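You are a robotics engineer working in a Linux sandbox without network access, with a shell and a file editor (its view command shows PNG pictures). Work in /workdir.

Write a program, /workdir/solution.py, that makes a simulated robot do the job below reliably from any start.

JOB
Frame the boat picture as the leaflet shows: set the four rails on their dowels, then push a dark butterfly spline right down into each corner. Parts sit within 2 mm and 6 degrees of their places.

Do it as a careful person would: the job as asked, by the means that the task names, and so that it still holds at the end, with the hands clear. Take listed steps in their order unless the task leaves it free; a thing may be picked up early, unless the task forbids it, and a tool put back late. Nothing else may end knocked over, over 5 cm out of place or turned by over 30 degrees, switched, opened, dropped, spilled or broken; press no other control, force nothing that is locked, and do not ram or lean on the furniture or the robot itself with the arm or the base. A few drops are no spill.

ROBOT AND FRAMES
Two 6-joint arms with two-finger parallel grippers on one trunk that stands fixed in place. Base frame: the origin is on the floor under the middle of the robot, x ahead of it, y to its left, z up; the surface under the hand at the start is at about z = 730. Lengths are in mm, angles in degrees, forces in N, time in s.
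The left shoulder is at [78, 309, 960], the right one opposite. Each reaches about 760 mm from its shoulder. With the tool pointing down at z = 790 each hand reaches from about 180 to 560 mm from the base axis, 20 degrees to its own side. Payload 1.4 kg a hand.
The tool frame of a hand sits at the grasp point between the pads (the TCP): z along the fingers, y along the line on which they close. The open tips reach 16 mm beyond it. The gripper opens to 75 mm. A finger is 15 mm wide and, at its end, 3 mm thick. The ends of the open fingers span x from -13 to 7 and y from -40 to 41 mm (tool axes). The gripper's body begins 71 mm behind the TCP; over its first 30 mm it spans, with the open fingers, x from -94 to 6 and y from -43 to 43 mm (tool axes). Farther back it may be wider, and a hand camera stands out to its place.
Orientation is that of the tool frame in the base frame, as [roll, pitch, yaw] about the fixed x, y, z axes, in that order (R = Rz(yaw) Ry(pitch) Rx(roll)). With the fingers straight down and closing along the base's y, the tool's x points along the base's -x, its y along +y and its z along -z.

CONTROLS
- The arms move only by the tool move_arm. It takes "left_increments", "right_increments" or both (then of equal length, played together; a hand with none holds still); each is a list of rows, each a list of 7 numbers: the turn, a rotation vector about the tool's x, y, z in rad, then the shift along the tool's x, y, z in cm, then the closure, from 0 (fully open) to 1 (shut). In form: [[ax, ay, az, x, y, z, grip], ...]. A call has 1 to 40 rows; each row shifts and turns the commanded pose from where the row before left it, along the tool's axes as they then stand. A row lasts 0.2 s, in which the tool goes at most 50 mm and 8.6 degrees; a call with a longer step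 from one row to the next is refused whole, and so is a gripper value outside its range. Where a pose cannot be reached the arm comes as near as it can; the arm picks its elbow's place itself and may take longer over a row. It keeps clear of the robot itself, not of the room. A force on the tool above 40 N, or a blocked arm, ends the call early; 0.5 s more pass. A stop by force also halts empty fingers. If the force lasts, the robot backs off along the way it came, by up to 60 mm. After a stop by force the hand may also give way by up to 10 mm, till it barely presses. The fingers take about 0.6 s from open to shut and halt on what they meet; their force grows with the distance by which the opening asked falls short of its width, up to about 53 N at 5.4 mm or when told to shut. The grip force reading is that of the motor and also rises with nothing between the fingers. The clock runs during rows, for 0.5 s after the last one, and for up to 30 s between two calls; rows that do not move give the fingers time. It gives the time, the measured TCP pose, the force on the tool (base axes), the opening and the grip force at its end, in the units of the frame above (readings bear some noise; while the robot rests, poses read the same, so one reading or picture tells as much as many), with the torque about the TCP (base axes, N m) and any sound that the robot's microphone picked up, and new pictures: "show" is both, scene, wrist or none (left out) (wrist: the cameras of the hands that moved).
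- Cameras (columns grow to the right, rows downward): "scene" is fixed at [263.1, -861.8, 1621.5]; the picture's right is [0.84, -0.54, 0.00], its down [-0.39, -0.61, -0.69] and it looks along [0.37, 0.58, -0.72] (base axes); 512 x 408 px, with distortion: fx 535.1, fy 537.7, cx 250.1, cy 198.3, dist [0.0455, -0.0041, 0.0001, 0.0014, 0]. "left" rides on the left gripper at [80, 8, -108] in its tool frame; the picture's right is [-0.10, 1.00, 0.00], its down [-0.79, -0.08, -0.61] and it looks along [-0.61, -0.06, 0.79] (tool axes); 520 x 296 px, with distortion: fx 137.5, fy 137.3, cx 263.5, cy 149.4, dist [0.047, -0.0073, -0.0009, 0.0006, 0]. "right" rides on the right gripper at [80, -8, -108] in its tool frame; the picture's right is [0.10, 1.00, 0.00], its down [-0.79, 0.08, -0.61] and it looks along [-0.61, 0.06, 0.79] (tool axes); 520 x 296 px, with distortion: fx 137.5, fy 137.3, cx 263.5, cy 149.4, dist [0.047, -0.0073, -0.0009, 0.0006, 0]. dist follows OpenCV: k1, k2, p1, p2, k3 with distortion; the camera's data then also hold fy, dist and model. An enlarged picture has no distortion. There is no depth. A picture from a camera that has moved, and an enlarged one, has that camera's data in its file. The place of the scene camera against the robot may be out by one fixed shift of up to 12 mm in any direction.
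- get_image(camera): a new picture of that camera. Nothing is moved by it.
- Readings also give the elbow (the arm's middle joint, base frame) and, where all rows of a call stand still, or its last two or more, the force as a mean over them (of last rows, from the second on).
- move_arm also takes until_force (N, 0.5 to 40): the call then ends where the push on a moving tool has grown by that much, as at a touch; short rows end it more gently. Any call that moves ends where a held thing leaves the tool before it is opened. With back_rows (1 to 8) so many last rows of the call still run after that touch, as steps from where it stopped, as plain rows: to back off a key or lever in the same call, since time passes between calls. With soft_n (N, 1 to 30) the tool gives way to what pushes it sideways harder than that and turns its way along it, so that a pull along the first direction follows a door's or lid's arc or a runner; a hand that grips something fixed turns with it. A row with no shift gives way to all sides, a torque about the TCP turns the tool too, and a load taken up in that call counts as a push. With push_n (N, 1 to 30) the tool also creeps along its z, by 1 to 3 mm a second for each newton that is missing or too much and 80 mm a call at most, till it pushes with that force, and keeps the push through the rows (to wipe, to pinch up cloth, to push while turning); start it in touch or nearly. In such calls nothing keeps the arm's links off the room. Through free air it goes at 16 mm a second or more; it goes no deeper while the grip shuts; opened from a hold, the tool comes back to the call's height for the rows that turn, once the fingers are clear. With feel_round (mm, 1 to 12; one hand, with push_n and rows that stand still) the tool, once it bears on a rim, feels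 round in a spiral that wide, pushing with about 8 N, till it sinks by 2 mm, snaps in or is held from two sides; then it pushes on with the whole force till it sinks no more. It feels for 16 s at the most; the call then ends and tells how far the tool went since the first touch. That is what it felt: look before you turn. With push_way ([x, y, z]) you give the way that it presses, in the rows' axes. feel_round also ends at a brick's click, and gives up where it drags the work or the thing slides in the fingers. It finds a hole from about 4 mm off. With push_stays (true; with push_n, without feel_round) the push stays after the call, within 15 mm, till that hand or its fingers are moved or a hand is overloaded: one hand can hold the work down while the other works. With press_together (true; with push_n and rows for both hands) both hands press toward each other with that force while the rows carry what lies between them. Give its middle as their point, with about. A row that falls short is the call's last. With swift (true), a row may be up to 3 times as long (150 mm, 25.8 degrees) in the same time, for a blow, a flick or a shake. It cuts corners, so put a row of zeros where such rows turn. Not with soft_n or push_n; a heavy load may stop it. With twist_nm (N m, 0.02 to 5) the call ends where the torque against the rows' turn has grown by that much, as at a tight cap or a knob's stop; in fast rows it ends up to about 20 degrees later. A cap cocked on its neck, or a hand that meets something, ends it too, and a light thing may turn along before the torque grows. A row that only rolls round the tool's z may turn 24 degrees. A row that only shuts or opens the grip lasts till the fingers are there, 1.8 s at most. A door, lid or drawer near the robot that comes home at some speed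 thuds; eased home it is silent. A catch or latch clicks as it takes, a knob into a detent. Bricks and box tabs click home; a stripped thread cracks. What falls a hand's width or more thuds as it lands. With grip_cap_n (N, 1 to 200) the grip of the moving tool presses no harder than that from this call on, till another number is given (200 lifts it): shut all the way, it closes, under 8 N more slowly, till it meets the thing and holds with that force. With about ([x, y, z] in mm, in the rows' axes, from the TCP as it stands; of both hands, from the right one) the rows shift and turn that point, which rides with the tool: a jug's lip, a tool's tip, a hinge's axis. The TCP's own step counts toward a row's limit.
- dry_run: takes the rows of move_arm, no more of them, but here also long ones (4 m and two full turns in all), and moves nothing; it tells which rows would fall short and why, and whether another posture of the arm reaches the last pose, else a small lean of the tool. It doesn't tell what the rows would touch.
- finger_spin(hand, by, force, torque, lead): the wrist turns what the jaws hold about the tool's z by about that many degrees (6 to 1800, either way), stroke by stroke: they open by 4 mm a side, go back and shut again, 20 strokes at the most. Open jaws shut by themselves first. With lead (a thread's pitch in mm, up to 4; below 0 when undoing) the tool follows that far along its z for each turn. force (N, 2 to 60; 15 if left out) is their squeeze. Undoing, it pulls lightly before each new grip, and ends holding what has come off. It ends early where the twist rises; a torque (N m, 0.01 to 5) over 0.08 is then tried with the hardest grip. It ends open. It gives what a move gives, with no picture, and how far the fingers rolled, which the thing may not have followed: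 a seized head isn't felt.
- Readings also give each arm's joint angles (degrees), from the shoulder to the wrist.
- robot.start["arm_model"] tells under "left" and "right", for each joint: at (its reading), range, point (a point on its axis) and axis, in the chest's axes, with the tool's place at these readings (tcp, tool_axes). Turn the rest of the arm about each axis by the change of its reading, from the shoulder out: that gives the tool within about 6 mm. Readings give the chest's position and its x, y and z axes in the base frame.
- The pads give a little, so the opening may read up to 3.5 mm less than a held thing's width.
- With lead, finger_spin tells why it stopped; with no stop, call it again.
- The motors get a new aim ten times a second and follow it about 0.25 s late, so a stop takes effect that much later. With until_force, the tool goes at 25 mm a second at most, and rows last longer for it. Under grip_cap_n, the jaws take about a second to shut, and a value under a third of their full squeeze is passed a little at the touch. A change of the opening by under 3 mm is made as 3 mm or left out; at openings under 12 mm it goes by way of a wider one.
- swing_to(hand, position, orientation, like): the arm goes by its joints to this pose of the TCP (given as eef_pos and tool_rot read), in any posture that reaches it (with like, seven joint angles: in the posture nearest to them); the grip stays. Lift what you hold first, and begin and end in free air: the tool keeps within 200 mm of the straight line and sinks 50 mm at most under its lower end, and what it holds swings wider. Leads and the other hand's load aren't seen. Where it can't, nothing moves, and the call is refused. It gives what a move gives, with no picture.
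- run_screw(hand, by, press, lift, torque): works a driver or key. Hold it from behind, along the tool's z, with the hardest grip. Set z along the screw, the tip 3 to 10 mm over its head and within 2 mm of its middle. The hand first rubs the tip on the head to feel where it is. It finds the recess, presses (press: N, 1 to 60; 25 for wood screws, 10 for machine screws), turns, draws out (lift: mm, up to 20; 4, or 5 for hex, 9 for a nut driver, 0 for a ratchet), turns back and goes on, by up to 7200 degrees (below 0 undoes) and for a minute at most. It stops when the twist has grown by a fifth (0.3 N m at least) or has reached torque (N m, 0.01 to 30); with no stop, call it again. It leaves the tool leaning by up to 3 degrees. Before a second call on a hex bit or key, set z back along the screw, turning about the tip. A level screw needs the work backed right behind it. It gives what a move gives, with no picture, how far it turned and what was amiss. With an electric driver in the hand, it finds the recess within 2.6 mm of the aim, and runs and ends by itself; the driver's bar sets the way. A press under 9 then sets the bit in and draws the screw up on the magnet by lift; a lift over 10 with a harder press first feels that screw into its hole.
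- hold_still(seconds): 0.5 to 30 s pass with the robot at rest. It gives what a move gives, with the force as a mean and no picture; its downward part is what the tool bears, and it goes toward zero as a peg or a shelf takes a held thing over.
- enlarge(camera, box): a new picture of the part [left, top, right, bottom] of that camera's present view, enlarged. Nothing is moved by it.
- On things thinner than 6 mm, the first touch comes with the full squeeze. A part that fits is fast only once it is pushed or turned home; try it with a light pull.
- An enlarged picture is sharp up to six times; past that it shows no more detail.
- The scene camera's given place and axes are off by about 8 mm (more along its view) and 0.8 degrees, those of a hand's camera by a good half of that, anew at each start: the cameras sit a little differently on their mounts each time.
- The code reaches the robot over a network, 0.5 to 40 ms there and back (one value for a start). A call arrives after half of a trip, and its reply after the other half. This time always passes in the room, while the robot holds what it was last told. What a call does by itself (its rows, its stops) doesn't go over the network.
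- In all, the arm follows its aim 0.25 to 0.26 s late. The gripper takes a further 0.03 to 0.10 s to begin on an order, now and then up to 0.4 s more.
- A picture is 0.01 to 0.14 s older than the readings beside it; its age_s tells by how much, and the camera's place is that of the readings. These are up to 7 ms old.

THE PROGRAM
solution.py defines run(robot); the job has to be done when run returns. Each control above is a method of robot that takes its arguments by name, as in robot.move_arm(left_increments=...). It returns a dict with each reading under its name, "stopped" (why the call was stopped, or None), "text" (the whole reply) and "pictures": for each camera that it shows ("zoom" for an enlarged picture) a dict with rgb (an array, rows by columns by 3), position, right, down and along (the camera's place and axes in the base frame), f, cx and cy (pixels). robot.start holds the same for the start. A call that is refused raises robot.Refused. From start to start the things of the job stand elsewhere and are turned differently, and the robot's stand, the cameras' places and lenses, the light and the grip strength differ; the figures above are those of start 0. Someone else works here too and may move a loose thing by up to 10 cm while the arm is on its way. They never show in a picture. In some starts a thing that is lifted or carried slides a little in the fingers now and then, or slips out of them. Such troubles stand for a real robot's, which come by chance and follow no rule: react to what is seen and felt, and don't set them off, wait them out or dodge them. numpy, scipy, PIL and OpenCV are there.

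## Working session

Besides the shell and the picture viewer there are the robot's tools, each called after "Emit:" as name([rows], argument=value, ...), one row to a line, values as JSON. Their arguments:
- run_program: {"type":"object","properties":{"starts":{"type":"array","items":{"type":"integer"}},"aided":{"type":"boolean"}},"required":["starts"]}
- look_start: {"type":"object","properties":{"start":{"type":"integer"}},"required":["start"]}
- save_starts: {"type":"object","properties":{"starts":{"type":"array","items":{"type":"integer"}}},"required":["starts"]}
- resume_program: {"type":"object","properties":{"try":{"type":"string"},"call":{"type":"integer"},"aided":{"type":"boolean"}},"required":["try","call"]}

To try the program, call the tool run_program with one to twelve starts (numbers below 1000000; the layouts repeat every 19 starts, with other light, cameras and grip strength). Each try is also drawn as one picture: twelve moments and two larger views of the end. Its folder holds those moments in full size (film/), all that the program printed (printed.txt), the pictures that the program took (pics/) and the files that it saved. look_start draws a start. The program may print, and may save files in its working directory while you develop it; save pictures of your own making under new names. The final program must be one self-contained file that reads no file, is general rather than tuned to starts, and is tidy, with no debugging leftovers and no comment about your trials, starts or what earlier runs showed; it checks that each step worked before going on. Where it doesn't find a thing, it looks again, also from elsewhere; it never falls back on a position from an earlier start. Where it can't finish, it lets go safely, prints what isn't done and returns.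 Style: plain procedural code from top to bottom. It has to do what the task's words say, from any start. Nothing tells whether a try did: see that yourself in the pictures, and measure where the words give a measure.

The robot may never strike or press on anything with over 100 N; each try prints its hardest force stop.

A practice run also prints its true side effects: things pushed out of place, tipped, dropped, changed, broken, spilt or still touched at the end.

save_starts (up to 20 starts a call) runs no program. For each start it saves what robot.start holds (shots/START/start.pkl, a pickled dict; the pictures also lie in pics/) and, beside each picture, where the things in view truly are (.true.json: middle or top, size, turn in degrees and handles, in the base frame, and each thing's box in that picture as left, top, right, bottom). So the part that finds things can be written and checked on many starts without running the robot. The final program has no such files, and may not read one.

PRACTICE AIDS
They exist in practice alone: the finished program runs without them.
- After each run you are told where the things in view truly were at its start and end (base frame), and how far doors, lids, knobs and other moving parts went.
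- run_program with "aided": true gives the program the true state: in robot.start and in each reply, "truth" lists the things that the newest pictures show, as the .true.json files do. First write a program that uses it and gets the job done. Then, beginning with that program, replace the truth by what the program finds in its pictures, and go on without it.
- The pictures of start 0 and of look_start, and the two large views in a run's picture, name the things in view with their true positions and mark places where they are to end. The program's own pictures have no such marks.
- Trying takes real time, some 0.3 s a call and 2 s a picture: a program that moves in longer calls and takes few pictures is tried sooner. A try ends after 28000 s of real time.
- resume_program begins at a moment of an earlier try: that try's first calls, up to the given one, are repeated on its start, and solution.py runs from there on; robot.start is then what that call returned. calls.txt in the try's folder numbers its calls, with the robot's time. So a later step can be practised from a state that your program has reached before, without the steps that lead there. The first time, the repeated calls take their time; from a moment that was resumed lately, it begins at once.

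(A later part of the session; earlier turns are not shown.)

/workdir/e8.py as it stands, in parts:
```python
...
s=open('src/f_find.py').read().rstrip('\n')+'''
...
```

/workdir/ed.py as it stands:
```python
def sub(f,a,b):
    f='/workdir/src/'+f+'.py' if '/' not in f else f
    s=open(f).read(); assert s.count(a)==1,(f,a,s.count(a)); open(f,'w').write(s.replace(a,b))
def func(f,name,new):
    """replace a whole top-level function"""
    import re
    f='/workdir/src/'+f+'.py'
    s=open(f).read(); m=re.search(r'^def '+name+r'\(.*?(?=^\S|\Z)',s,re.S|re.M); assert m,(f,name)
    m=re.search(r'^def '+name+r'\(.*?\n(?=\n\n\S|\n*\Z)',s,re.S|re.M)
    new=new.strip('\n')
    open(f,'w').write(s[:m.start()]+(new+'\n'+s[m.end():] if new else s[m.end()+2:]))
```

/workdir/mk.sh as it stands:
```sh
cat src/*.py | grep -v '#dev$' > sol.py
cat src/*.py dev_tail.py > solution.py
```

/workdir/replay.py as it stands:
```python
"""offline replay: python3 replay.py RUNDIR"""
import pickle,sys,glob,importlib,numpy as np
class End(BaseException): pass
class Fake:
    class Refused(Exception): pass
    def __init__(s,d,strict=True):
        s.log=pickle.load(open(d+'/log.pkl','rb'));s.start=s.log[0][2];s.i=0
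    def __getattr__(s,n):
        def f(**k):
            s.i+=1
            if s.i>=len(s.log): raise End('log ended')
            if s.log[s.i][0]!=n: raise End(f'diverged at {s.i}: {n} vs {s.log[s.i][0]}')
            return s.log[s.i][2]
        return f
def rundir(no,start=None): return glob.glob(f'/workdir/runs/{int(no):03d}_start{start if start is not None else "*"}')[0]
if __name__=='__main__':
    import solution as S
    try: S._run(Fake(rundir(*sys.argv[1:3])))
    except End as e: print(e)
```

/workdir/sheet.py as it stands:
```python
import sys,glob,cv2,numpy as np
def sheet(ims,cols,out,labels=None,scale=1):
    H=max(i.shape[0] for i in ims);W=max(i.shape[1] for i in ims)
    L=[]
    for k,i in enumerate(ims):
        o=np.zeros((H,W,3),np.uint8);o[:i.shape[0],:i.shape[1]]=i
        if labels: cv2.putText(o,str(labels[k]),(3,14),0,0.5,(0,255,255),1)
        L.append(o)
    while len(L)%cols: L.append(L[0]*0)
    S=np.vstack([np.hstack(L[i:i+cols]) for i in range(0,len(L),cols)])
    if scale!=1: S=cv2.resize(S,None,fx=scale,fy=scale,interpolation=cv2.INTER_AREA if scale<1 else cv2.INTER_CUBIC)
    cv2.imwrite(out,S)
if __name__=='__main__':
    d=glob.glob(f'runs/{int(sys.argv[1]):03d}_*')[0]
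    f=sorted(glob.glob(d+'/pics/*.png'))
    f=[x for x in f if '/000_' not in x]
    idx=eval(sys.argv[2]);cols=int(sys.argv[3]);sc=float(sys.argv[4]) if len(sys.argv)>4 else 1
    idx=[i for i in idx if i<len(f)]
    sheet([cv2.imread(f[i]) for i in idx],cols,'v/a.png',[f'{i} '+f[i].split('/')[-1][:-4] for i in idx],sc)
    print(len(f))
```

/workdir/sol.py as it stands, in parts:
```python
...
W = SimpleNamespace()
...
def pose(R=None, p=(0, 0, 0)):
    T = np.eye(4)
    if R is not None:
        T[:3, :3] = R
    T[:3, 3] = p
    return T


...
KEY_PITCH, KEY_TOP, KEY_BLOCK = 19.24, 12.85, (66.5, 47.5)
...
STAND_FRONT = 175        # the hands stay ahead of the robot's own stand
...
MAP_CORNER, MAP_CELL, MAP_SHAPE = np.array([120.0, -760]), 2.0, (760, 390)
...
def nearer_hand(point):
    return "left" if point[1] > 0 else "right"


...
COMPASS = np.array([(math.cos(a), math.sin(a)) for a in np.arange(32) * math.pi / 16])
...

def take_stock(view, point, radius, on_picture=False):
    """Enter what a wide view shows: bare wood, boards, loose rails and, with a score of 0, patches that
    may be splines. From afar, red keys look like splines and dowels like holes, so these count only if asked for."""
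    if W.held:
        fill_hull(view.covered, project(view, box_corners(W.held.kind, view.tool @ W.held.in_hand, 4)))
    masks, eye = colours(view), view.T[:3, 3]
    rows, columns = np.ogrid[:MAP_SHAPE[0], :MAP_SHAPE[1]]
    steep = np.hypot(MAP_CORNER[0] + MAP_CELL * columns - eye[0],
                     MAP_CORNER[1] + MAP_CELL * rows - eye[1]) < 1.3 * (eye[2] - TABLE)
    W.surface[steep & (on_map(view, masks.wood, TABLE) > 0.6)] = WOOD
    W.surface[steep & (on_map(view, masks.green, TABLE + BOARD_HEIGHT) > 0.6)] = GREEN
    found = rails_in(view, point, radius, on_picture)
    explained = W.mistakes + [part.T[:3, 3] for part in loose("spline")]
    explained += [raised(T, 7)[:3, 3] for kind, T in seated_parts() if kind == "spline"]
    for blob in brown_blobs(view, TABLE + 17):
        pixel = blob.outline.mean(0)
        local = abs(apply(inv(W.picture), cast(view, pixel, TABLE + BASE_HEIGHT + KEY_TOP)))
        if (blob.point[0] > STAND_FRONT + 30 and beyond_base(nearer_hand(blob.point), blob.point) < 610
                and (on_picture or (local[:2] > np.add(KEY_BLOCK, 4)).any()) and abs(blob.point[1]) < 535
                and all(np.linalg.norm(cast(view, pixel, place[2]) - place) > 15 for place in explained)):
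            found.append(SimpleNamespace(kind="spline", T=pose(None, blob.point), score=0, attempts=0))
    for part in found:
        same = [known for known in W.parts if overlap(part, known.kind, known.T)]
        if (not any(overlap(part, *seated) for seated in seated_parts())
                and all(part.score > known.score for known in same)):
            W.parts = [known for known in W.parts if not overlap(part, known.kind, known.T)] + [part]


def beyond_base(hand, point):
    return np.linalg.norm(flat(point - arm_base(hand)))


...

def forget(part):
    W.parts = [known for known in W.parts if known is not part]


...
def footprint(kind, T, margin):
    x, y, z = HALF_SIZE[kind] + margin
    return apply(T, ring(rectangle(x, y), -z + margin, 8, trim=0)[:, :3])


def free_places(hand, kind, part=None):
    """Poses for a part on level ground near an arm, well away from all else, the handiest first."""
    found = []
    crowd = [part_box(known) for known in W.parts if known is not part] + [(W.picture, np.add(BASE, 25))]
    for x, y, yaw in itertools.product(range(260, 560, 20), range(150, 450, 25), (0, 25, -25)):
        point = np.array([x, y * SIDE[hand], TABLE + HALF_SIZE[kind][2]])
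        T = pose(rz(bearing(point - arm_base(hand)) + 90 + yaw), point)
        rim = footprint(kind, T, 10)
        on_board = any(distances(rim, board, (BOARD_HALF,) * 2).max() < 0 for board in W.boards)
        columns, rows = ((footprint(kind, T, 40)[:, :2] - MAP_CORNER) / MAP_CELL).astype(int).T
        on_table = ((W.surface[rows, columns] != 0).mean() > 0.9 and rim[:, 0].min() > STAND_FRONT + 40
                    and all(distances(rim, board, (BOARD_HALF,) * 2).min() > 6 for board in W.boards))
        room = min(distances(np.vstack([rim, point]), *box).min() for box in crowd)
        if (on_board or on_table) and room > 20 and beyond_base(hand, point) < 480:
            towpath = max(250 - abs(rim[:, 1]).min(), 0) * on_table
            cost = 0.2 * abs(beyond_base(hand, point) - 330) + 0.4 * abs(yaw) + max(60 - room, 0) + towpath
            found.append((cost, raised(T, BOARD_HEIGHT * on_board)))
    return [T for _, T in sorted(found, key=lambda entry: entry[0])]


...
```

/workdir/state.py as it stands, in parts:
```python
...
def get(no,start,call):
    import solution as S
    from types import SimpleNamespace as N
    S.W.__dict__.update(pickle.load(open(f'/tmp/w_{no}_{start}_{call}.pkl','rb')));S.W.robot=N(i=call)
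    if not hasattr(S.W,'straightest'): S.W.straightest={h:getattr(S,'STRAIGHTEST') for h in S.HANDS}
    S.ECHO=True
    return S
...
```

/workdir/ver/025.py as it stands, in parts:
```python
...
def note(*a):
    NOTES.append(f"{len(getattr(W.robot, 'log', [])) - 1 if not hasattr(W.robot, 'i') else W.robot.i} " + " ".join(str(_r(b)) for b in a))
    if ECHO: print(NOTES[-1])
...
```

View /workdir/v/a.png

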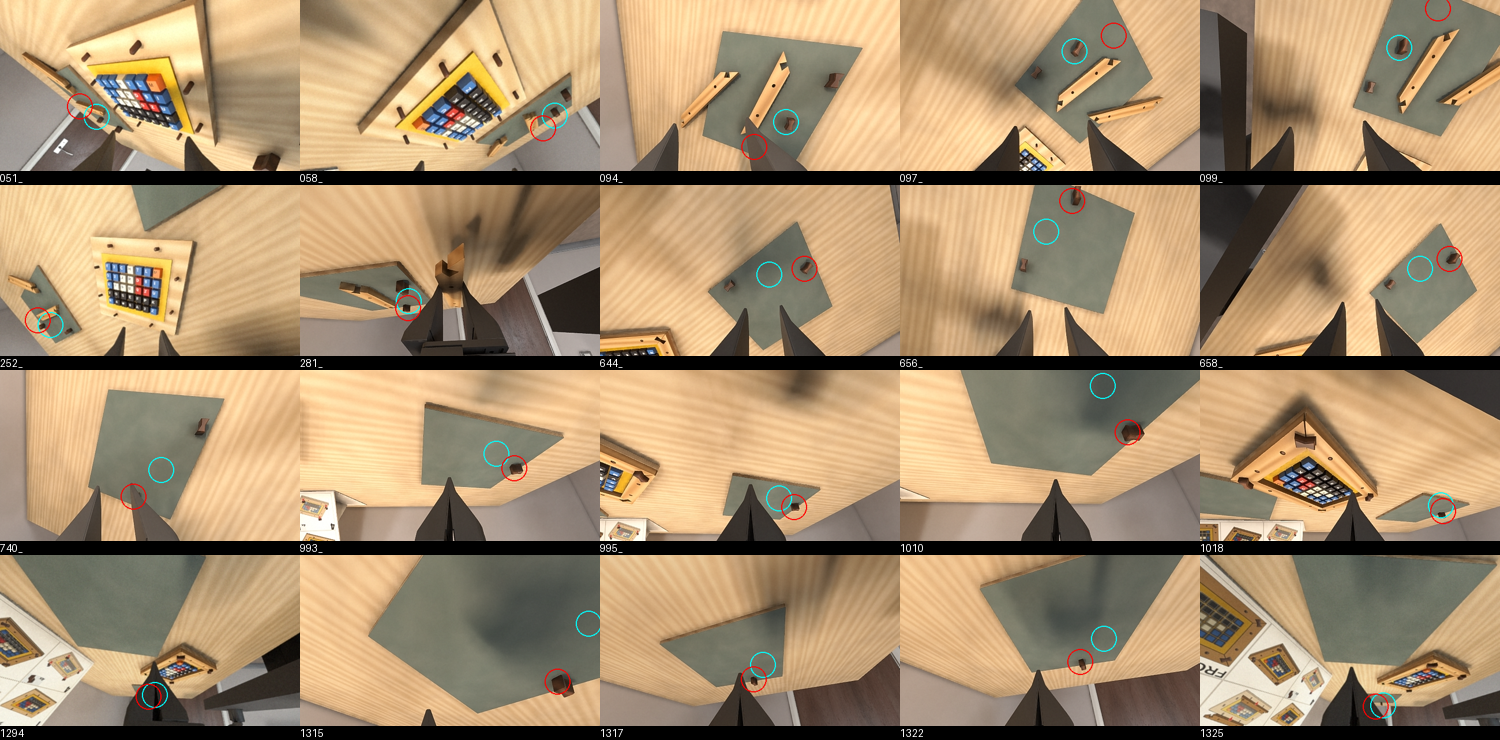

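```bash
cd /workdir; cat > w2.py <<'E'
import glob,re,ast,numpy as np
n=0
for d in sorted(glob.glob('runs/0[12]*_start*')):
    if int(d[5:8])<15 or d[5:8]=='025': continue
    try: L=open(d+'/notes.txt').read().split('\n')
    except: continue
    n+=1
    sv=[l for l in L if ' survey ' in l]
    if not sv: continue
    first=[(k,np.array([float(x),float(y)])) for k,x,y,s in re.findall(r"\['(\w+)', ([-\d.]+), ([-\d.]+), [-\d.]+, ([-\d.]+)\]",sv[0]) if float(s)>0]
    known=list(first); ev=[]; dirty=False
    for l in L:
        m=re.match(r'(\d+) set down \[([-\d.]+), ([-\d.]+)',l)
        if m: known.append(('any',np.array([float(m[2]),float(m[3])])))
        if 'LOST' in l or ' rake ' in l: dirty=True
        m=re.match(r'(\d+) pick (\w+) (\w+) \[([-\d.]+), ([-\d.]+)',l)
        if m:
            p=np.array([float(m[4]),float(m[5])])
            c=[(np.linalg.norm(q-p),q) for k,q in known if k in(m[3],'any')]
            if c:
                dd,q=min(c,key=lambda e:e[0])
                if dd>20: ev.append((m[1],m[3],q.round().tolist(),p.round().tolist(),'d' if dirty else '')); known.append((m[3],p))
    ev=[e for e in ev if not e[4]]
    if ev: print(d,len(sv),ev)
print(n)
E
python w2.py
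```

```text
runs/015_start41 1 [('382', 'short', [515.0, 449.0], [602.0, 456.0], '')]
runs/020_start68 4 [('216', 'long', [618.0, -243.0], [337.0, 425.0], '')]
runs/022_start28 1 [('192', 'long', [611.0, 352.0], [589.0, 364.0], '')]
runs/023_start22 1 [('383', 'short', [516.0, 450.0], [570.0, 492.0], '')]
runs/024_start101 1 [('505', 'short', [497.0, 288.0], [366.0, 153.0], '')]
51
```

```bash
cd /workdir; python - <<'E'
from ed import *
sub('f_find','''        if (blob.point[0] > STAND_FRONT + 30 and beyond_base(nearer_hand(blob.point), blob.point) < 610
                and (on_picture or (local[:2] > np.add(KEY_BLOCK, 4)).any()) and abs(blob.point[1]) < 535
''','''        if (on_the_table(blob.point) and (on_picture or (local[:2] > np.add(KEY_BLOCK, 4)).any())
''')
sub('f_find','''def take_stock(view''','''def surface_share(points):
    """The share of the points at which the map holds wood or a board."""
    columns, rows = ((points[:, :2] - MAP_CORNER) / MAP_CELL).astype(int).T
    return (W.surface[rows.clip(0, MAP_SHAPE[0] - 1), columns.clip(0, MAP_SHAPE[1] - 1)] != 0).mean()


def on_the_table(point):
    """Whether a point is on the arms' part of the table. Toward its ends, wood or a board must show round it."""
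    return (point[0] > STAND_FRONT + 30 and beyond_base(nearer_hand(point), point) < 610
            and (abs(point[1]) < 535 or surface_share(point[:2] + 32 * COMPASS) > 0.6))


def take_stock(view''')
sub('g_plan','''        columns, rows = ((footprint(kind, T, 40)[:, :2] - MAP_CORNER) / MAP_CELL).astype(int).T
        on_table = ((W.surface[rows, columns] != 0).mean() > 0.9 and rim''','''        on_table = (surface_share(footprint(kind, T, 40)) > 0.9 and rim''')
sub('f_find','''            found.append(SimpleNamespace(kind="spline", T=pose(None, blob.point), score=0, attempts=0))
''','''            found.append(SimpleNamespace(kind="spline", T=pose(None, blob.point), score=0, attempts=0))
            note("    far patch", blob.point) if abs(blob.point[1]) > 535 else None  #dev
''')
sub('f_find','''    forget(part)
    W.mistakes.append(point)
''','''    note("GONE", part.kind, point) if part.score else None  #dev
    forget(part)
    W.mistakes.append(point)
''')
E
sh mk.sh; cp solution.py ver/029.py; diff ver/027.py sol.py; python -c "import solution"
```

```text
1059a1060,1071
> def surface_share(points):
>     """The share of the points at which the map holds wood or a board."""
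>     columns, rows = ((points[:, :2] - MAP_CORNER) / MAP_CELL).astype(int).T
>     return (W.surface[rows.clip(0, MAP_SHAPE[0] - 1), columns.clip(0, MAP_SHAPE[1] - 1)] != 0).mean()
> 
> 
> def on_the_table(point):
>     """Whether a point is on the arms' part of the table. Toward its ends, wood or a board must show round it."""
>     return (point[0] > STAND_FRONT + 30 and beyond_base(nearer_hand(point), point) < 610
>             and (abs(point[1]) < 535 or surface_share(point[:2] + 32 * COMPASS) > 0.6))
> 
> 
1077,1078c1089
<         if (blob.point[0] > STAND_FRONT + 30 and beyond_base(nearer_hand(blob.point), blob.point) < 610
<                 and (on_picture or (local[:2] > np.add(KEY_BLOCK, 4)).any()) and abs(blob.point[1]) < 535
---
>         if (on_the_table(blob.point) and (on_picture or (local[:2] > np.add(KEY_BLOCK, 4)).any())
1379,1380c1390
<         columns, rows = ((footprint(kind, T, 40)[:, :2] - MAP_CORNER) / MAP_CELL).astype(int).T
<         on_table = ((W.surface[rows, columns] != 0).mean() > 0.9 and rim[:, 0].min() > STAND_FRONT + 40
---
>         on_table = (surface_share(footprint(kind, T, 40)) > 0.9 and rim[:, 0].min() > STAND_FRONT + 40
```

Emit:
run_program(starts=[136,155,174,193,212,231,250,269])

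```text
start 136: the program ran to its end; ended at 1024 s after 840 calls; force stops 0; side effects: none; picture: runs/029_start136/film.png
truly, at the start (base frame, mm): boat picture middle [535.0, 149.0, 744.0], turned -101.0 degrees; long rail middle [659.0, 471.0, 744.0], turned -131.0 degrees; short rail middle [512.0, 447.0, 746.0], turned 77.0 degrees; butterfly spline middle [454.0, 484.0, 751.0], turned -85.0 degrees; butterfly spline middle [414.0, 396.0, 751.0], turned -91.0 degrees; long rail middle [618.0, -203.0, 746.0], turned 75.0 degrees; short rail middle [548.0, -174.0, 746.0], turned 78.0 degrees; butterfly spline middle [409.0, -4.0, 742.0], turned -44.0 degrees; butterfly spline middle [468.0, -183.0, 751.0], turned -20.0 degrees; right rail board middle [541.0, -182.0, 734.0], turned -105.0 degrees; left rail board middle [522.0, 457.0, 734.0], turned -95.0 degrees
truly, at the end (base frame, mm): boat picture middle [368.0, 78.0, 744.0], turned -80.0 degrees; long rail middle [444.0, 92.0, 751.0], turned 101.0 degrees; short rail middle [351.0, 172.0, 751.0], turned -170.0 degrees; butterfly spline middle [424.0, 182.0, 756.0], turned -35.0 degrees; butterfly spline middle [278.0, 156.0, 756.0], turned -124.0 degrees; long rail middle [292.0, 64.0, 751.0], turned -80.0 degrees; short rail middle [386.0, -17.0, 751.0], turned 10.0 degrees; butterfly spline middle [459.0, 0.0, 756.0], turned 55.0 degrees; butterfly spline middle [312.0, -28.0, 756.0], turned -33.0 degrees; left rail board middle [522.0, 457.0, 734.0], turned -95.0 degrees; right rail board middle [541.0, -182.0, 734.0], turned -105.0 degrees
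The picture is framed.
calls 841 cpu 58 t 1023.5

start 155: the program ran to its end; ended at 1023 s after 861 calls; force stops 0; side effects: none; picture: runs/029_start155/film.png
truly, at the start (base frame, mm): boat picture middle [535.0, 149.0, 744.0], turned -101.0 degrees; long rail middle [659.0, 471.0, 744.0], turned -131.0 degrees; short rail middle [512.0, 447.0, 746.0], turned 77.0 degrees; butterfly spline middle [454.0, 484.0, 751.0], turned -85.0 degrees; butterfly spline middle [414.0, 396.0, 751.0], turned -91.0 degrees; long rail middle [618.0, -203.0, 746.0], turned 75.0 degrees; short rail middle [548.0, -174.0, 746.0], turned 78.0 degrees; butterfly spline middle [409.0, -4.0, 742.0], turned -44.0 degrees; butterfly spline middle [468.0, -183.0, 751.0], turned -20.0 degrees; left rail board middle [522.0, 457.0, 734.0], turned -95.0 degrees; right rail board middle [541.0, -182.0, 734.0], turned -105.0 degrees
truly, at the end (base frame, mm): boat picture middle [391.0, 64.0, 744.0], turned -129.0 degrees; long rail middle [331.0, 112.0, 751.0], turned -129.0 degrees; short rail middle [452.0, 139.0, 751.0], turned 141.0 degrees; butterfly spline middle [392.0, 183.0, 756.0], turned -173.0 degrees; butterfly spline middle [508.0, 90.0, 756.0], turned -83.0 degrees; long rail middle [452.0, 16.0, 751.0], turned 51.0 degrees; short rail middle [331.0, -11.0, 751.0], turned -38.0 degrees; butterfly spline middle [275.0, 37.0, 756.0], turned -84.0 degrees; butterfly spline middle [391.0, -55.0, 756.0], turned 6.0 degrees; left rail board middle [522.0, 457.0, 734.0], turned -95.0 degrees; right rail board middle [541.0, -182.0, 734.0], turned -105.0 degrees
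The picture is framed.
calls 862 cpu 58 t 1022.8

start 174: the program ran to its end; ended at 1044 s after 912 calls; force stops 0; side effects: none; picture: runs/029_start174/film.png
truly, at the start (base frame, mm): boat picture middle [535.0, 149.0, 744.0], turned -101.0 degrees; long rail middle [659.0, 471.0, 744.0], turned -131.0 degrees; short rail middle [512.0, 447.0, 746.0], turned 77.0 degrees; butterfly spline middle [454.0, 484.0, 751.0], turned -85.0 degrees; butterfly spline middle [414.0, 396.0, 751.0], turned -91.0 degrees; long rail middle [618.0, -203.0, 746.0], turned 75.0 degrees; short rail middle [548.0, -174.0, 746.0], turned 78.0 degrees; butterfly spline middle [409.0, -4.0, 742.0], turned -44.0 degrees; butterfly spline middle [468.0, -183.0, 751.0], turned -20.0 degrees; right rail board middle [541.0, -182.0, 734.0], turned -105.0 degrees; left rail board middle [522.0, 457.0, 734.0], turned -95.0 degrees
truly, at the end (base frame, mm): boat picture middle [389.0, 65.0, 744.0], turned -132.0 degrees; long rail middle [331.0, 117.0, 751.0], turned -132.0 degrees; short rail middle [453.0, 137.0, 751.0], turned 138.0 degrees; butterfly spline middle [396.0, 184.0, 756.0], turned -176.0 degrees; butterfly spline middle [506.0, 86.0, 756.0], turned -87.0 degrees; long rail middle [447.0, 14.0, 751.0], turned 48.0 degrees; short rail middle [325.0, -6.0, 751.0], turned -42.0 degrees; butterfly spline middle [271.0, 45.0, 756.0], turned -87.0 degrees; butterfly spline middle [382.0, -53.0, 756.0], turned 1.0 degrees; left rail board middle [522.0, 457.0, 734.0], turned -95.0 degrees; right rail board middle [541.0, -182.0, 734.0], turned -105.0 degrees
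A short rail slipped out of the left hand.
The picture is framed.
calls 913 cpu 60 t 1044.0

start 193: the program ran to its end; ended at 1099 s after 871 calls; force stops 0; side effects: none; picture: runs/029_start193/film.png
truly, at the start (base frame, mm): boat picture middle [535.0, 149.0, 744.0], turned -101.0 degrees; long rail middle [659.0, 472.0, 744.0], turned -131.0 degrees; short rail middle [512.0, 447.0, 746.0], turned 77.0 degrees; butterfly spline middle [454.0, 484.0, 751.0], turned -85.0 degrees; butterfly spline middle [414.0, 396.0, 751.0], turned -91.0 degrees; long rail middle [618.0, -203.0, 746.0], turned 75.0 degrees; short rail middle [549.0, -173.0, 746.0], turned 78.0 degrees; butterfly spline middle [409.0, -4.0, 742.0], turned -43.0 degrees; butterfly spline middle [468.0, -183.0, 751.0], turned -20.0 degrees; left rail board middle [522.0, 457.0, 734.0], turned -95.0 degrees; right rail board middle [541.0, -182.0, 734.0], turned -105.0 degrees
truly, at the end (base frame, mm): boat picture middle [363.0, 79.0, 744.0], turned -82.0 degrees; long rail middle [439.0, 90.0, 751.0], turned 99.0 degrees; short rail middle [349.0, 174.0, 751.0], turned -172.0 degrees; butterfly spline middle [422.0, 181.0, 756.0], turned -36.0 degrees; butterfly spline middle [276.0, 160.0, 756.0], turned -126.0 degrees; long rail middle [287.0, 67.0, 751.0], turned -81.0 degrees; short rail middle [377.0, -16.0, 751.0], turned 9.0 degrees; butterfly spline middle [450.0, -2.0, 756.0], turned -126.0 degrees; butterfly spline middle [304.0, -25.0, 756.0], turned -36.0 degrees; left rail board middle [522.0, 457.0, 734.0], turned -95.0 degrees; right rail board middle [541.0, -181.0, 734.0], turned -105.0 degrees
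The picture is framed.
calls 872 cpu 61 t 1099.4

start 212: the program ran to its end; ended at 899 s after 726 calls; force stops 0; side effects: none; picture: runs/029_start212/film.png
truly, at the start (base frame, mm): boat picture middle [535.0, 149.0, 744.0], turned -101.0 degrees; long rail middle [659.0, 472.0, 744.0], turned -131.0 degrees; short rail middle [512.0, 447.0, 746.0], turned 77.0 degrees; butterfly spline middle [454.0, 484.0, 751.0], turned -85.0 degrees; butterfly spline middle [414.0, 396.0, 751.0], turned -91.0 degrees; long rail middle [618.0, -203.0, 746.0], turned 75.0 degrees; short rail middle [549.0, -173.0, 746.0], turned 78.0 degrees; butterfly spline middle [409.0, -4.0, 742.0], turned -43.0 degrees; butterfly spline middle [468.0, -183.0, 751.0], turned -20.0 degrees; left rail board middle [522.0, 457.0, 734.0], turned -95.0 degrees; right rail board middle [541.0, -182.0, 734.0], turned -105.0 degrees
truly, at the end (base frame, mm): boat picture middle [390.0, 52.0, 744.0], turned -128.0 degrees; long rail middle [329.0, 99.0, 751.0], turned -128.0 degrees; short rail middle [449.0, 127.0, 751.0], turned 142.0 degrees; butterfly spline middle [389.0, 171.0, 756.0], turned -173.0 degrees; butterfly spline middle [506.0, 78.0, 756.0], turned -84.0 degrees; long rail middle [450.0, 4.0, 751.0], turned 52.0 degrees; short rail middle [330.0, -24.0, 751.0], turned -38.0 degrees; butterfly spline middle [391.0, -68.0, 756.0], turned 7.0 degrees; butterfly spline middle [274.0, 24.0, 756.0], turned -83.0 degrees; left rail board middle [522.0, 457.0, 734.0], turned -95.0 degrees; right rail board middle [541.0, -182.0, 734.0], turned -105.0 degrees
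The picture is framed.
calls 727 cpu 52 t 899.1

start 231: the program ran to its end; ended at 1144 s after 942 calls; force stops 0; side effects: none; picture: runs/029_start231/film.png
truly, at the start (base frame, mm): boat picture middle [535.0, 149.0, 744.0], turned -101.0 degrees; long rail middle [659.0, 471.0, 744.0], turned -131.0 degrees; short rail middle [512.0, 447.0, 746.0], turned 77.0 degrees; butterfly spline middle [454.0, 484.0, 751.0], turned -85.0 degrees; butterfly spline middle [414.0, 396.0, 751.0], turned -91.0 degrees; long rail middle [618.0, -203.0, 746.0], turned 75.0 degrees; short rail middle [548.0, -174.0, 746.0], turned 78.0 degrees; butterfly spline middle [409.0, -4.0, 742.0], turned -44.0 degrees; butterfly spline middle [468.0, -183.0, 751.0], turned -20.0 degrees; right rail board middle [541.0, -182.0, 734.0], turned -105.0 degrees; left rail board middle [522.0, 457.0, 734.0], turned -95.0 degrees
truly, at the end (base frame, mm): boat picture middle [388.0, 59.0, 744.0], turned -134.0 degrees; long rail middle [332.0, 112.0, 751.0], turned -134.0 degrees; short rail middle [455.0, 128.0, 751.0], turned 136.0 degrees; butterfly spline middle [400.0, 177.0, 756.0], turned -178.0 degrees; butterfly spline middle [506.0, 74.0, 756.0], turned -89.0 degrees; long rail middle [444.0, 5.0, 751.0], turned 46.0 degrees; short rail middle [321.0, -11.0, 751.0], turned -44.0 degrees; butterfly spline middle [377.0, -60.0, 756.0], turned 2.0 degrees; butterfly spline middle [270.0, 43.0, 756.0], turned -89.0 degrees; left rail board middle [522.0, 457.0, 734.0], turned -95.0 degrees; right rail board middle [541.0, -182.0, 734.0], turned -105.0 degrees
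A short rail slipped out of the left hand.
The picture is framed.
calls 943 cpu 65 t 1143.9

start 250: the program ran to its end; ended at 1996 s after 1408 calls; force stops 0; side effects: none; picture: runs/029_start250/film.png
truly, at the start (base frame, mm): boat picture middle [535.0, 149.0, 744.0], turned -101.0 degrees; long rail middle [659.0, 471.0, 744.0], turned -131.0 degrees; short rail middle [512.0, 447.0, 746.0], turned 77.0 degrees; butterfly spline middle [454.0, 484.0, 751.0], turned -85.0 degrees; butterfly spline middle [414.0, 396.0, 751.0], turned -91.0 degrees; long rail middle [618.0, -203.0, 746.0], turned 75.0 degrees; short rail middle [548.0, -174.0, 746.0], turned 78.0 degrees; butterfly spline middle [409.0, -4.0, 742.0], turned -44.0 degrees; butterfly spline middle [468.0, -183.0, 751.0], turned -20.0 degrees; right rail board middle [541.0, -182.0, 734.0], turned -105.0 degrees; left rail board middle [522.0, 457.0, 734.0], turned -95.0 degrees
truly, at the end (base frame, mm): boat picture middle [391.0, 60.0, 744.0], turned -133.0 degrees; long rail middle [334.0, 112.0, 751.0], turned -133.0 degrees; short rail middle [457.0, 131.0, 751.0], turned 137.0 degrees; butterfly spline middle [509.0, 78.0, 756.0], turned -87.0 degrees; butterfly spline middle [400.0, 179.0, 756.0], turned -177.0 degrees; long rail middle [448.0, 8.0, 751.0], turned 47.0 degrees; short rail middle [326.0, -11.0, 751.0], turned -42.0 degrees; butterfly spline middle [383.0, -58.0, 756.0], turned 2.0 degrees; butterfly spline middle [273.0, 41.0, 756.0], turned -87.0 degrees; left rail board middle [522.0, 457.0, 734.0], turned -95.0 degrees; right rail board middle [542.0, -183.0, 734.0], turned -105.0 degrees
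The picture is framed.
calls 1409 cpu 133 t 1996.1

start 269: the program ran to its end; ended at 1010 s after 947 calls; force stops 0; side effects: none; picture: runs/029_start269/film.png
truly, at the start (base frame, mm): boat picture middle [535.0, 149.0, 744.0], turned -101.0 degrees; long rail middle [659.0, 471.0, 744.0], turned -131.0 degrees; short rail middle [512.0, 447.0, 746.0], turned 77.0 degrees; butterfly spline middle [454.0, 484.0, 751.0], turned -85.0 degrees; butterfly spline middle [414.0, 396.0, 751.0], turned -91.0 degrees; long rail middle [618.0, -203.0, 746.0], turned 75.0 degrees; short rail middle [548.0, -174.0, 746.0], turned 78.0 degrees; butterfly spline middle [409.0, -4.0, 742.0], turned -44.0 degrees; butterfly spline middle [468.0, -183.0, 751.0], turned -20.0 degrees; left rail board middle [522.0, 457.0, 734.0], turned -95.0 degrees; right rail board middle [541.0, -182.0, 734.0], turned -105.0 degrees
truly, at the end (base frame, mm): boat picture middle [386.0, 59.0, 744.0], turned -134.0 degrees; long rail middle [330.0, 112.0, 751.0], turned -134.0 degrees; short rail middle [452.0, 128.0, 751.0], turned 136.0 degrees; butterfly spline middle [397.0, 177.0, 756.0], turned -178.0 degrees; butterfly spline middle [504.0, 75.0, 756.0], turned -89.0 degrees; long rail middle [442.0, 6.0, 751.0], turned 46.0 degrees; short rail middle [320.0, -11.0, 751.0], turned -43.0 degrees; butterfly spline middle [268.0, 43.0, 756.0], turned -89.0 degrees; butterfly spline middle [376.0, -59.0, 756.0], turned 1.0 degrees; left rail board middle [522.0, 457.0, 734.0], turned -95.0 degrees; right rail board middle [541.0, -182.0, 734.0], turned -105.0 degrees
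The picture is framed.
calls 948 cpu 58 t 1010.2
```

```bash
cd /workdir; for s in 136 155 174 193 212 231 250 269; do echo "== $s"; grep -E "GONE|far patch|LOST| survey |pick left" runs/029_start$s/notes.txt | cut -c1-75 | awk '{printf "%s | ", $0} END {print ""}' | sed 's/\.0//g' | cut -c1-1300; done
```

```text
== 136
90 survey [['spline', 468, -183, 751, 0.95], ['spline', 410, -6,  | 230 pick left long [663.2, 473.4, 746.1] 17 44 [-52.3, -0, -12.3, -0. | 259 pick left long [317.6, 400.1, 737.5] 0 44 [-2.4, -0, -12.7, 0,  | 375 pick left short [513.6, 449.4, 747] 0 44 [2.4, -0, -12.7, -0, | 403 pick left short [318.5, 376.6, 737] 0 44 [-2.4, -0, -12.7, -0 | 533 pick left spline [455.1, 487, 752.5] 0 38 [-0, -2.5, -16, 0 | 583 pick left spline [415.7, 397.2, 752.7] 0 38 [-0, -2.5, -16, 0 | 
== 155
90 survey [['spline', 468, -184, 752, 0.97], ['spline', 410, -6,  | 202 pick left long [662.7, 473.4, 744.9] 17 44 [-52.4, 0, -12.2, 0, | 250 pick left long [318.6, 400.2, 736.9] 0 44 [-2.4, 0, -12.7, -0,  | 403 pick left short [513.1, 449.6, 746.4] 0 44 [2.4, -0, -12.7, -0, | 431 pick left short [298.3, 401.4, 737.1] 0 44 [-2.4, -0, -12.7, -0 | 522 pick left spline [455.5, 485.2, 751.3] 0 38 [0, -2.5, -16, 0, | 572 pick left spline [414.9, 397.6, 751.6] 1.5 38 [0, -3.3, -16.4, -4.7 | 635 GONE spline [468.5, -183.5, 752] | 669 survey [['spline', 633, -501, 747, 0], ['spline', 535, -503,  | 
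== 174
92 survey [['spline', 469, -184, 752, 0.9], ['spline', 408, -5, 7 | 204 pick left long [662.8, 474.5, 745.4] 17 44 [-52.3, 0, -12.3, -0 | 235 pick left long [318.3, 426.1, 737.6] 0 44 [-2.4, -0, -12.7, 0,  | 358 pick left short [513.9, 449.9, 747.1] 0 44 [2.4, 0, -12.7, -0,  | 370 LOST [513.8, 450, 796.7] | 375 pick left short [514.7, 451, 747] 0 44 [2.4, -0, -12.7, -0, | 402 pick left short [297.3, 401.8, 737.6] 0 44 [-2.4, 0, -12.7, -0, | 639 pick left spline [454.1, 488.7, 752.2] 0 38 [0, -2.5, -16, -0 | 687 pick left spline [415.9, 397.6, 752.3] 3 38 [-0, -4.1, -16.6, -9. | 
== 193
90 survey [['spline', 468, -183, 751, 0.95], ['spline', 409, -6,  | 150 GONE short [533.5, 125, 775.6] | 275 pick left long [661.7, 473.8, 746.4] 17 44 [-52.3, 0, -12.2, -0 | 305 pick left long [320, 426.2, 738.7] 0 44 [-2.4, 0, -12.7, 0, 0 | 415 pick left short [513, 448.6, 748.2] 0 44 [2.4, 0, -12.7, -0,  | 443 pick left short [516.5, 451.1, 748.6] 0 44 [2.5, -0, -12.7, -0, | 470 pick left short [515, 452.7, 748.2] 0 44 [2.5, -0, -12.7, -0, | 498 pick left short [320.1, 376.7, 738.2] 2.15 44 [-3.5, -0, -13.2, 0 | 650 pick left spline [454, 488.5, 753.4] 0 38 [0, -2.5, -16, -0 | 696 pick left spline [414.3, 397.4, 752.4] 0 38 [0, -2.5, -16, -0 | 
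== 212
96 survey [['spline', 410, -6, 741, 1], ['spline', 392, -517, 7 | 202 pick left long [662.3, 473.2, 744.5] 17 44 [-52.3, 0, -12.2, 0, | 231 pick left long [319.7, 424.4, 736.8] 0 44 [-2.4, -0, -12.7, 0,  | 365 pick left short [513.2, 450, 747.2] 0 44 [2.4, -0, -12.7, -0, | 394 pick left short [299.2, 402.1, 736.8] 0 44 [-2.4, 0, -12.7, 0,  | 477 pick left spline [455.3, 484.7, 751.6] 0 38 [0, -2.5, -16, 0, | 533 pick left spline [414.7, 397.3, 751.7] 3 38 [-0, -4.1, -16.6, -9. | 
== 231
90 survey [['spline', 468, -182, 752, 1], ['spline', 410, -6, 7 | 216 pick left long [662.4, 472.8, 745.4] 17 44 [-52.3, 0, -12.2, -0 | 280 pick left long [665.7, 472.7, 744.8] 17 44 [-52.3, -0, -12.3, -0. | 308 pick left long [320.8, 400.5, 737.4] 0 44 [-2.5, -0, -12.7, -0, | 454 pick left short [513.5, 450, 746.5] 0 44 [2.4, -0, -12.7, -0, | 484 pick left short [299.4, 401.2, 737.2] 0 44 [-2.4, -0, -12.7, -0 | 497 LOST [300.5, 400.9, 786.7] | 502 pick left short [306, 404.2, 737.2] 0 44 [-2.4, -0, -12.7, 0, | 599 pick left spline [455.3, 484.9, 751.8] 0 38 [0, -2.5, -16, 0, | 651 pick left spline [414.4, 397.7, 751.8] 3 38 [0, -4.1, -16.6, -9.4 | 
== 250
126 survey [['spline', 468, -184, 751, 0.94], ['spline', 410, -6, | 174     far patch [491.3, -657.5, 747] | 186     far patch [523.1, -602.4, 747] | 219 survey [['spline', 468, -184, 751, 0.94], ['spline', 410, -6, | 332 pick left long [662.9, 473.7, 745.7] 17 44 [-52.3, 0, -12.2, -0 | 363 pick left long [318.6, 426.3, 737.6] 0 44 [-2.4, -0, -12.7, -0, | 508 pick left short [513.1, 450.1, 747] 0 44 [2.4, -0, -12.7, -0, | 536 pick left short [299.7, 402.3, 737.7] 0 44 [-2.4, -0, -12.7, -0 | 728 pick left spline [415.2, 397.7, 751.7] 0 38 [0, -2.5, -16, -0 | 939     far patch [251.8, -593.6, 747] | 961     far patch [485.7, -617.8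, 747] | 961     far patch [447.9, -604.7, 747] | 967     far patch [379, -624.5, 747] | 973     far patch [444.9, -566.5, 747] | 973     far patch [442, -674.2, 747] | 973     far patch [379.3, -638.7, 747] | 973     far patch [340.6, -680.9, 747] | 991     far patch [325.4, -690.1, 747] | 991     far patch [421.6, -663.4, 747] | 997     far patch [465, -667.8, 747] | 997     far patch [483.4, -677.2, 747] | 1003     far patch [465, -638.7, 747] | 1015     far patch [230.6, -543.8, 747] | 1015     far patch [474.9, -655.3, 747] | 1015     far patch [512.1, -688.2, 747] | 1015     far patch [533.5, -684.3, 747] | 1015     far patch [514.9, -630.8, 747] | 
== 269
66     far patch [356.2, -581.8, 747] | 90 survey [['spline', 469, -182, 752, 1], ['spline', 410, -6, 7 | 218 pick left long [662.9, 474.2, 745.7] 17 44 [-52.3, 0, -12.3, -0 | 249 pick left long [320.3, 426.2, 737.7] 0 44 [-2.4, -0, -12.7, 0,  | 577 pick left short [513.6, 450, 746.9] 0 44 [2.4, 0, -12.7, -0,  | 604 pick left short [298.9, 401.5, 737.6] 0 44 [-2.4, 0, -12.7, -0, | 687 pick left spline [456.2, 486.4, 752.1] 0 38 [0, -2.5, -16, 0, | 734 pick left spline [415.1, 399.2, 751.9] 3 38 [0, -4.1, -16.6, -9.4 | 
```

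```bash
cd /workdir; grep -vE "settle|slide|picture |lower|pressed|line up|still|sighting|in hand" runs/029_start250/notes.txt | awk '$1<225 || $1>700' | sed 's/\.0//g' | cut -c1-210 | head -150 | cut -c1-170; echo; grep -vE "settle|slide|picture |lower|pressed|line up|still|sighting|in hand" runs/029_start155/notes.txt | awk '$1>630 && $1<720' | sed 's/\.0//g' | cut -c1-250
```

```text
11 fingers left 0.97
22 fingers right 0.98
83   refit spline [0.68, 146, [457.1, 484.4, 752.1], [2.3, -3.5, 5.1, 0.2, -7.4, -86.9]]
85   refit spline [0.48, 117, [458.5, 491.3, 748.3], [3.6, 3.4, 1.3, -7, -16, 94.6]]
89   refit spline [0.59, 146, [416.9, 399.5, 738.3], [2.8, -0.5, -8.7, -2.6, -2, -89.6]]
91   refit spline [0.94, 227, [414.1, 400.2, 752.1], [-0, 0.1, 5.1, 0.7, -0.2, 89.3]]
94   refit spline [1, 214, [409.9, -6.5, 741], [4.2, 1.5, -6, 0.5, -1, 136.3]]
96   refit spline [0.94, 202, [468.5, -183.6, 751], [0.8, 1.5, 4, 0.2, 0.6, 159.8]]
98   refit spline None
100   refit spline None
104   refit spline None
106   refit spline None
110   refit spline None
112   refit spline None
116   refit spline None
118   refit spline None
126 survey [['spline', 468, -184, 751, 0.94], ['spline', 410, -6, 741, 1], ['long', 623, -204, 743, 0.9], ['spline', 414, 400, 752, 0.94], ['short', 515, 448, 747, 0.98],
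158   refit spline None
160   refit spline None
164   refit spline None
166   refit spline None
170   refit spline None
172   refit spline None
174     far patch [491.3, -657.5, 747]
176   refit spline None
178   refit spline None
182   refit spline None
184   refit spline None
186     far patch [523.1, -602.4, 747]
188   refit spline None
190   refit spline None
194   refit spline None
196   refit spline None
200   refit spline None
202   refit spline None
215   refit spline None
217   refit spline None
219 survey [['spline', 468, -184, 751, 0.94], ['spline', 410, -6, 741, 1], ['long', 623, -204, 743, 0.9], ['spline', 414, 400, 752, 0.94], ['short', 515, 448, 747, 0.98],
219 tow left 6 44.36 189.47 [-192.1, -13.6, 0] [-96, 33, 4.2] 1 [382.89, 973, 47.85, 23.47]
222   refit spline [1, 163, [410, -6.3, 741.5], [0.1, -0.2, 0.5, 0.2, -0.4, 0]]
222 pick right spline [410, -6.3, 741.5] 0 38 [0, -2.5, -16, -0, -0, -90]
701 put in short 0
725 inspect short 0 0.97 258 [08, -0.3, -08] [0, 0, -0.2, -0, -0.2, -0.1] 27.49
728   refit spline [0.98, 212, [415.2, 397.7, 751.7], [-2.4, -1.2, -0.4, 0.6, -0.2, -0.1]]
728 pick left spline [415.2, 397.7, 751.7] 0 38 [0, -2.5, -16, -0, -0, -90]
731   refit spline [0.93, 199, [417.4, 398.3, 752.1], [0.6, -2.1, 0.5, -0.2, -0.6, -0.3]]
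737   shut 20.8 22 [-0.5, -0.2, 0.4] [0.4, 1.6, 1.1]
739 put in spline 0
760 inspect spline 0 0.8 143 [0.98, -0.66, 0.15] [0.3, 0.2, -0.3, 1, -2.3, 0.9] 26.65
777 inspect spline 0 0.88 140 [0.41, -0.92, -0.57] [-0, 0.2, -0.7, 0.1, 1, -0.5] 29.1
780   refit spline [1, 214, [468.9, -185, 750.5], [-0.9, 1.2, -0.5, 0.6, -0, -0.1]]
780 pick right spline [468.9, -185, 750.5] 0 38 [0, -2.5, -16, -0, -0, -90]
783   refit spline [0.97, 207, [470.8, -182.6, 751.3], [-1, -2.9, 0.7, 0.3, 0.2, 0.4]]
790   shut 21.1 22 [0.8, -0.9, -0.9] [3.9, 2, 2.1]
792 put in spline 2
821 put in spline 2
841 inspect spline 2 0.87 139 [0.34, -0.92, -0.54] [-0.4, 0, -0.7, 0.6, -1.1, 0.7] 26.49
858 inspect spline 2 0.88 148 [0.19, -0.94, -0.75] [-0.1, 0, -0.8, -0.2, 0.5, -0.2] 29.25
860   refit spline [0.99, 162, [379.4, -373.4, 743.2], [-0.3, 2.3, 1.2, -0.7, 0.2, 0.4]]
860 pick right spline [379.4, -373.4, 743.2] 0 38 [-0, -2.5, -16, 0, 0, -90]
863   refit spline [0.97, 240, [379.2, -375.8, 741.9], [0.3, -2.4, -1.3, -0.5, 0.3, -0.3]]
869   shut 21.1 22 [-0, -1, 0.5] [-1.6, 2.2, 1.7]
871 put in spline 3
908 inspect spline 3 0.93 152 [0.49, 0.33, 0.44] [0.4, 0, 0.4, -0.5, -0.3, 0.3] 26.1
925 inspect spline 3 0.91 153 [0.4, 0.51, 0.68] [0.2, -0.3, 0.6, 0, 0.5, 0.2] 29.37
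939     far patch [251.8, -593.6, 747]
957   refit spline None
959   refit spline None
961     far patch [485.7, -617.8, 747]
961     far patch [447.9, -604.7, 747]
963   refit spline None
965   refit spline None
967     far patch [379, -624.5, 747]
969   refit spline None
971   refit spline None
973     far patch [444.9, -566.5, 747]
973     far patch [442, -674.2, 747]
973     far patch [379.3, -638.7, 747]
973     far patch [340.6, -680.9, 747]
975   refit spline None
977   refit spline [0.53, 49, [265, -514.8, 747.3], [-6.4, 8.7, 0.3, -118.4, 11.6, -123.6]]
981   refit spline None
983   refit spline None
987   refit spline None
989   refit spline None
991     far patch [325.4, -690.1, 747]
991     far patch [421.6, -663.4, 747]
993   refit spline None
995   refit spline None
997     far patch [465, -667.8, 747]
997     far patch [483.4, -677.2, 747]
999   refit spline None
1001   refit spline None
1003     far patch [465, -638.7, 747]
1005   refit spline None
1007   refit spline None
1011   refit spline None
1013   refit spline None
1015     far patch [230.6, -543.8, 747]
1015     far patch [474.9, -655.3, 747]
1015     far patch [512.1, -688.2, 747]
1015     far patch [533.5, -684.3, 747]
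1015     far patch [514.9, -630.8, 747]
1015     far patch [467.7, -600.5, 747]
1021   refit spline None
1023   refit spline None
1025     far patch [419.9, -640.8, 747]
1025     far patch [433.5, -661.9, 747]
1027   refit spline None
1029   refit spline None
1031     far patch [404.1, -670.5, 747]
1031     far patch [490.4, -674.5, 747]
1031     far patch [526.5, -671, 747]
1031     far patch [489.1, -637.5, 747]
1033   refit spline None
1035   refit spline None
1039   refit spline None
1041   refit spline None
1043     far patch [230.6, -586, 747]
1045   refit spline None
1047   refit spline None
1049     far patch [423.3, -647.7, 747]
1049     far patch [390.8, -610.1, 747]
1049     far patch [425.7, -694.9, 747]
1049     far patch [428.6, -737.5, 747]
1051   refit spline None
1053   refit spline None
1055     far patch [514.3, -700.7, 747]
1055     far patch [236.8, -562.1, 747]
1057   refit spline None
1059   refit spline None
1061     far patch [426.5, -667.3, 747]
1061     far patch [355.4, -617.3, 747]
1061     far patch [422.9, -707.6, 747]
1063   refit spline None
1065   refit spline None
1069   refit spline None
1071   refit spline None
1073     far patch [485.2, -689.4, 747]
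1073     far patch [440.7, -653.6, 747]
1075   refit spline None
1077   refit spline None
1079     far patch [368.1, -594.1, 747]
1079     far patch [419.1, -776.7, 747]
1083   refit spline None
1085   refit spline None
1087     far patch [453, -672.5, 747]
1089   refit spline None
1091   refit spline None
1093     far patch [410.1, -675.2, 747]

633   refit spline [0, 0, [468.5, -183.5, 752], [0, 0, 0, 0, 0, 0]]
635   refit spline [0, 0, [468.5, -183.5, 752], [0, 0, 0, 0, 0, 0]]
635 GONE spline [468.5, -183.5, 752]
669   refit spline [0.94, 201, [531.5, -261.7, 751], [-2.4, 3.7, 4, 1.1, 0.3, 157.8]]
669 survey [['spline', 633, -501, 747, 0], ['spline', 535, -503, 747, 0], ['spline', 398, -508, 747, 0], ['spline', 235, -490, 747, 0], ['spline', 352, -500, 747, 0], ['spline', 380, -375, 742, 0.5], ['spline', 532, -262, 751, 0.94], ['spline', 425, 
671   refit spline [0.94, 202, [532.5, -260.1, 752.2], [-0.4, -1.8, 1.1, 0.4, 0.2, 0.1]]
671 pick right spline [532.5, -260.1, 752.2] 0 38 [-0, -2.5, -16, -0, -0, -90]
674   refit spline [0.97, 210, [533.9, -259.4, 752.3], [-1, -1.2, 0.1, 0.4, 0.3, 0]]
680   shut 21 22 [1.1, -0.4, 0.5] [-9.2, -1.8, 2.1]
682 put in spline 3
```

```bash
cd /workdir; cat pic.py | head -20; python pic.py 029 250 "[83,85,89,91,961,973,1015,1031]" 4 0.7
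```

```text
"""pic.py RUN START calls cols scale: pictures at those calls"""
import sys,pickle,cv2
from sheet import sheet
no,st=map(int,sys.argv[1:3]);L=pickle.load(open(f'runs/{no:03d}_start{st}/log.pkl','rb'))
C=[c for c in eval(sys.argv[3]) if c<len(L) and L[c][0]=='enlarge']
sheet([L[c][2]['pictures']['zoom']['rgb'][...,::-1] for c in C],int(sys.argv[4]),'v/a.png',C,float(sys.argv[5]) if len(sys.argv)>5 else 1)
```

View /workdir/v/a.png

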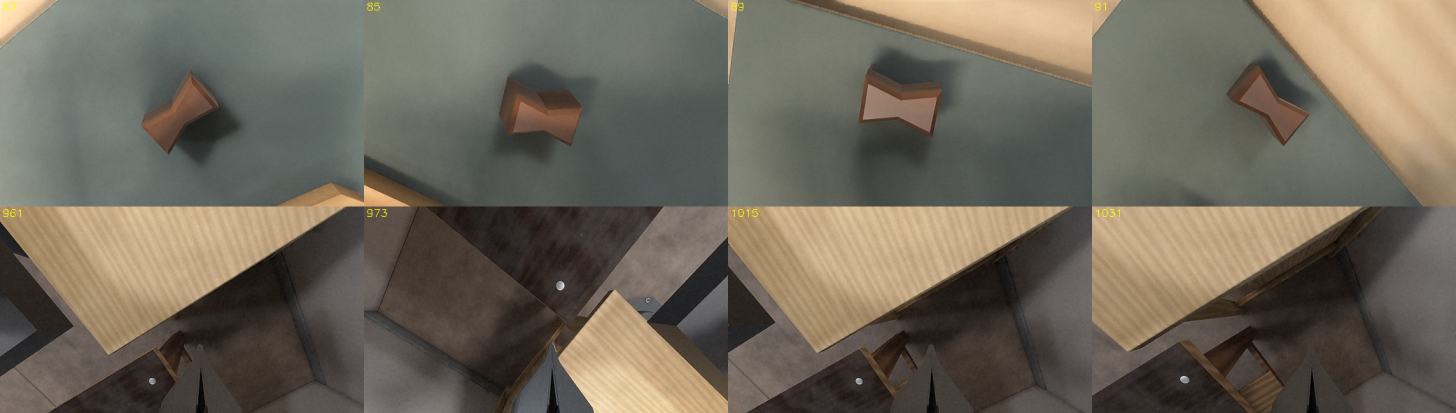

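```bash
cd /workdir; cat state.py | head -40; cat sheet.py | head -12
```

```text
"""state.py RUN START call...: keep W as it is just before those calls; load with from state import get"""
import sys,pickle,importlib.util,copy
from replay import Fake, End, rundir
def get(no,start,call):
    import solution as S
    from types import SimpleNamespace as N
    S.W.__dict__.update(pickle.load(open(f'/tmp/w_{no}_{start}_{call}.pkl','rb')));S.W.robot=N(i=call)
    if not hasattr(S.W,'straightest'): S.W.straightest={h:getattr(S,'STRAIGHTEST') for h in S.HANDS}
    S.ECHO=True
    return S
if __name__=='__main__':
    no,start,*calls=map(int,sys.argv[1:])
    sp=importlib.util.spec_from_file_location('old',f'/workdir/ver/{no:03d}.py');S=importlib.util.module_from_spec(sp);sp.loader.exec_module(S)
    r=Fake(rundir(no,start));r.log=r.log[:max(calls)+1];c0=S.call
    def call(name,**k):
        if r.i+1 in calls: pickle.dump({a:b for a,b in vars(S.W).items() if a not in('robot','sightings')},open(f'/tmp/w_{no}_{start}_{r.i+1}.pkl','wb'))
        return c0(name,**k)
    S.call=call
    try: S._run(r)
    except End as e: print(e)
import sys,glob,cv2,numpy as np
def sheet(ims,cols,out,labels=None,scale=1):
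    H=max(i.shape[0] for i in ims);W=max(i.shape[1] for i in ims)
    L=[]
    for k,i in enumerate(ims):
        o=np.zeros((H,W,3),np.uint8);o[:i.shape[0],:i.shape[1]]=i
        if labels: cv2.putText(o,str(labels[k]),(3,14),0,0.5,(0,255,255),1)
        L.append(o)
    while len(L)%cols: L.append(L[0]*0)
    S=np.vstack([np.hstack(L[i:i+cols]) for i in range(0,len(L),cols)])
    if scale!=1: S=cv2.resize(S,None,fx=scale,fy=scale,interpolation=cv2.INTER_AREA if scale<1 else cv2.INTER_CUBIC)
    cv2.imwrite(out,S)
```

```bash
cd /workdir; timeout 500 python state.py 29 250 84 127 1100; cat > w3.py <<'E'
from state import get
import numpy as np, cv2
from sheet import sheet
ims=[]
for c in (127,1100):
    S=get(29,250,c); s=S.W.surface
    im=np.zeros(s.shape+(3,),np.uint8); im[s<0]=(120,180,220); im[s>0]=(60,140,60)
    for y in (-535,535): im[int((y+760)/2)]=(0,0,255)
    ims.append(np.ascontiguousarray(im.transpose(1,0,2)[::-1,::-1]))
sheet(ims,2,'v/a.png')
E
python w3.py
```

```text
log ended
```

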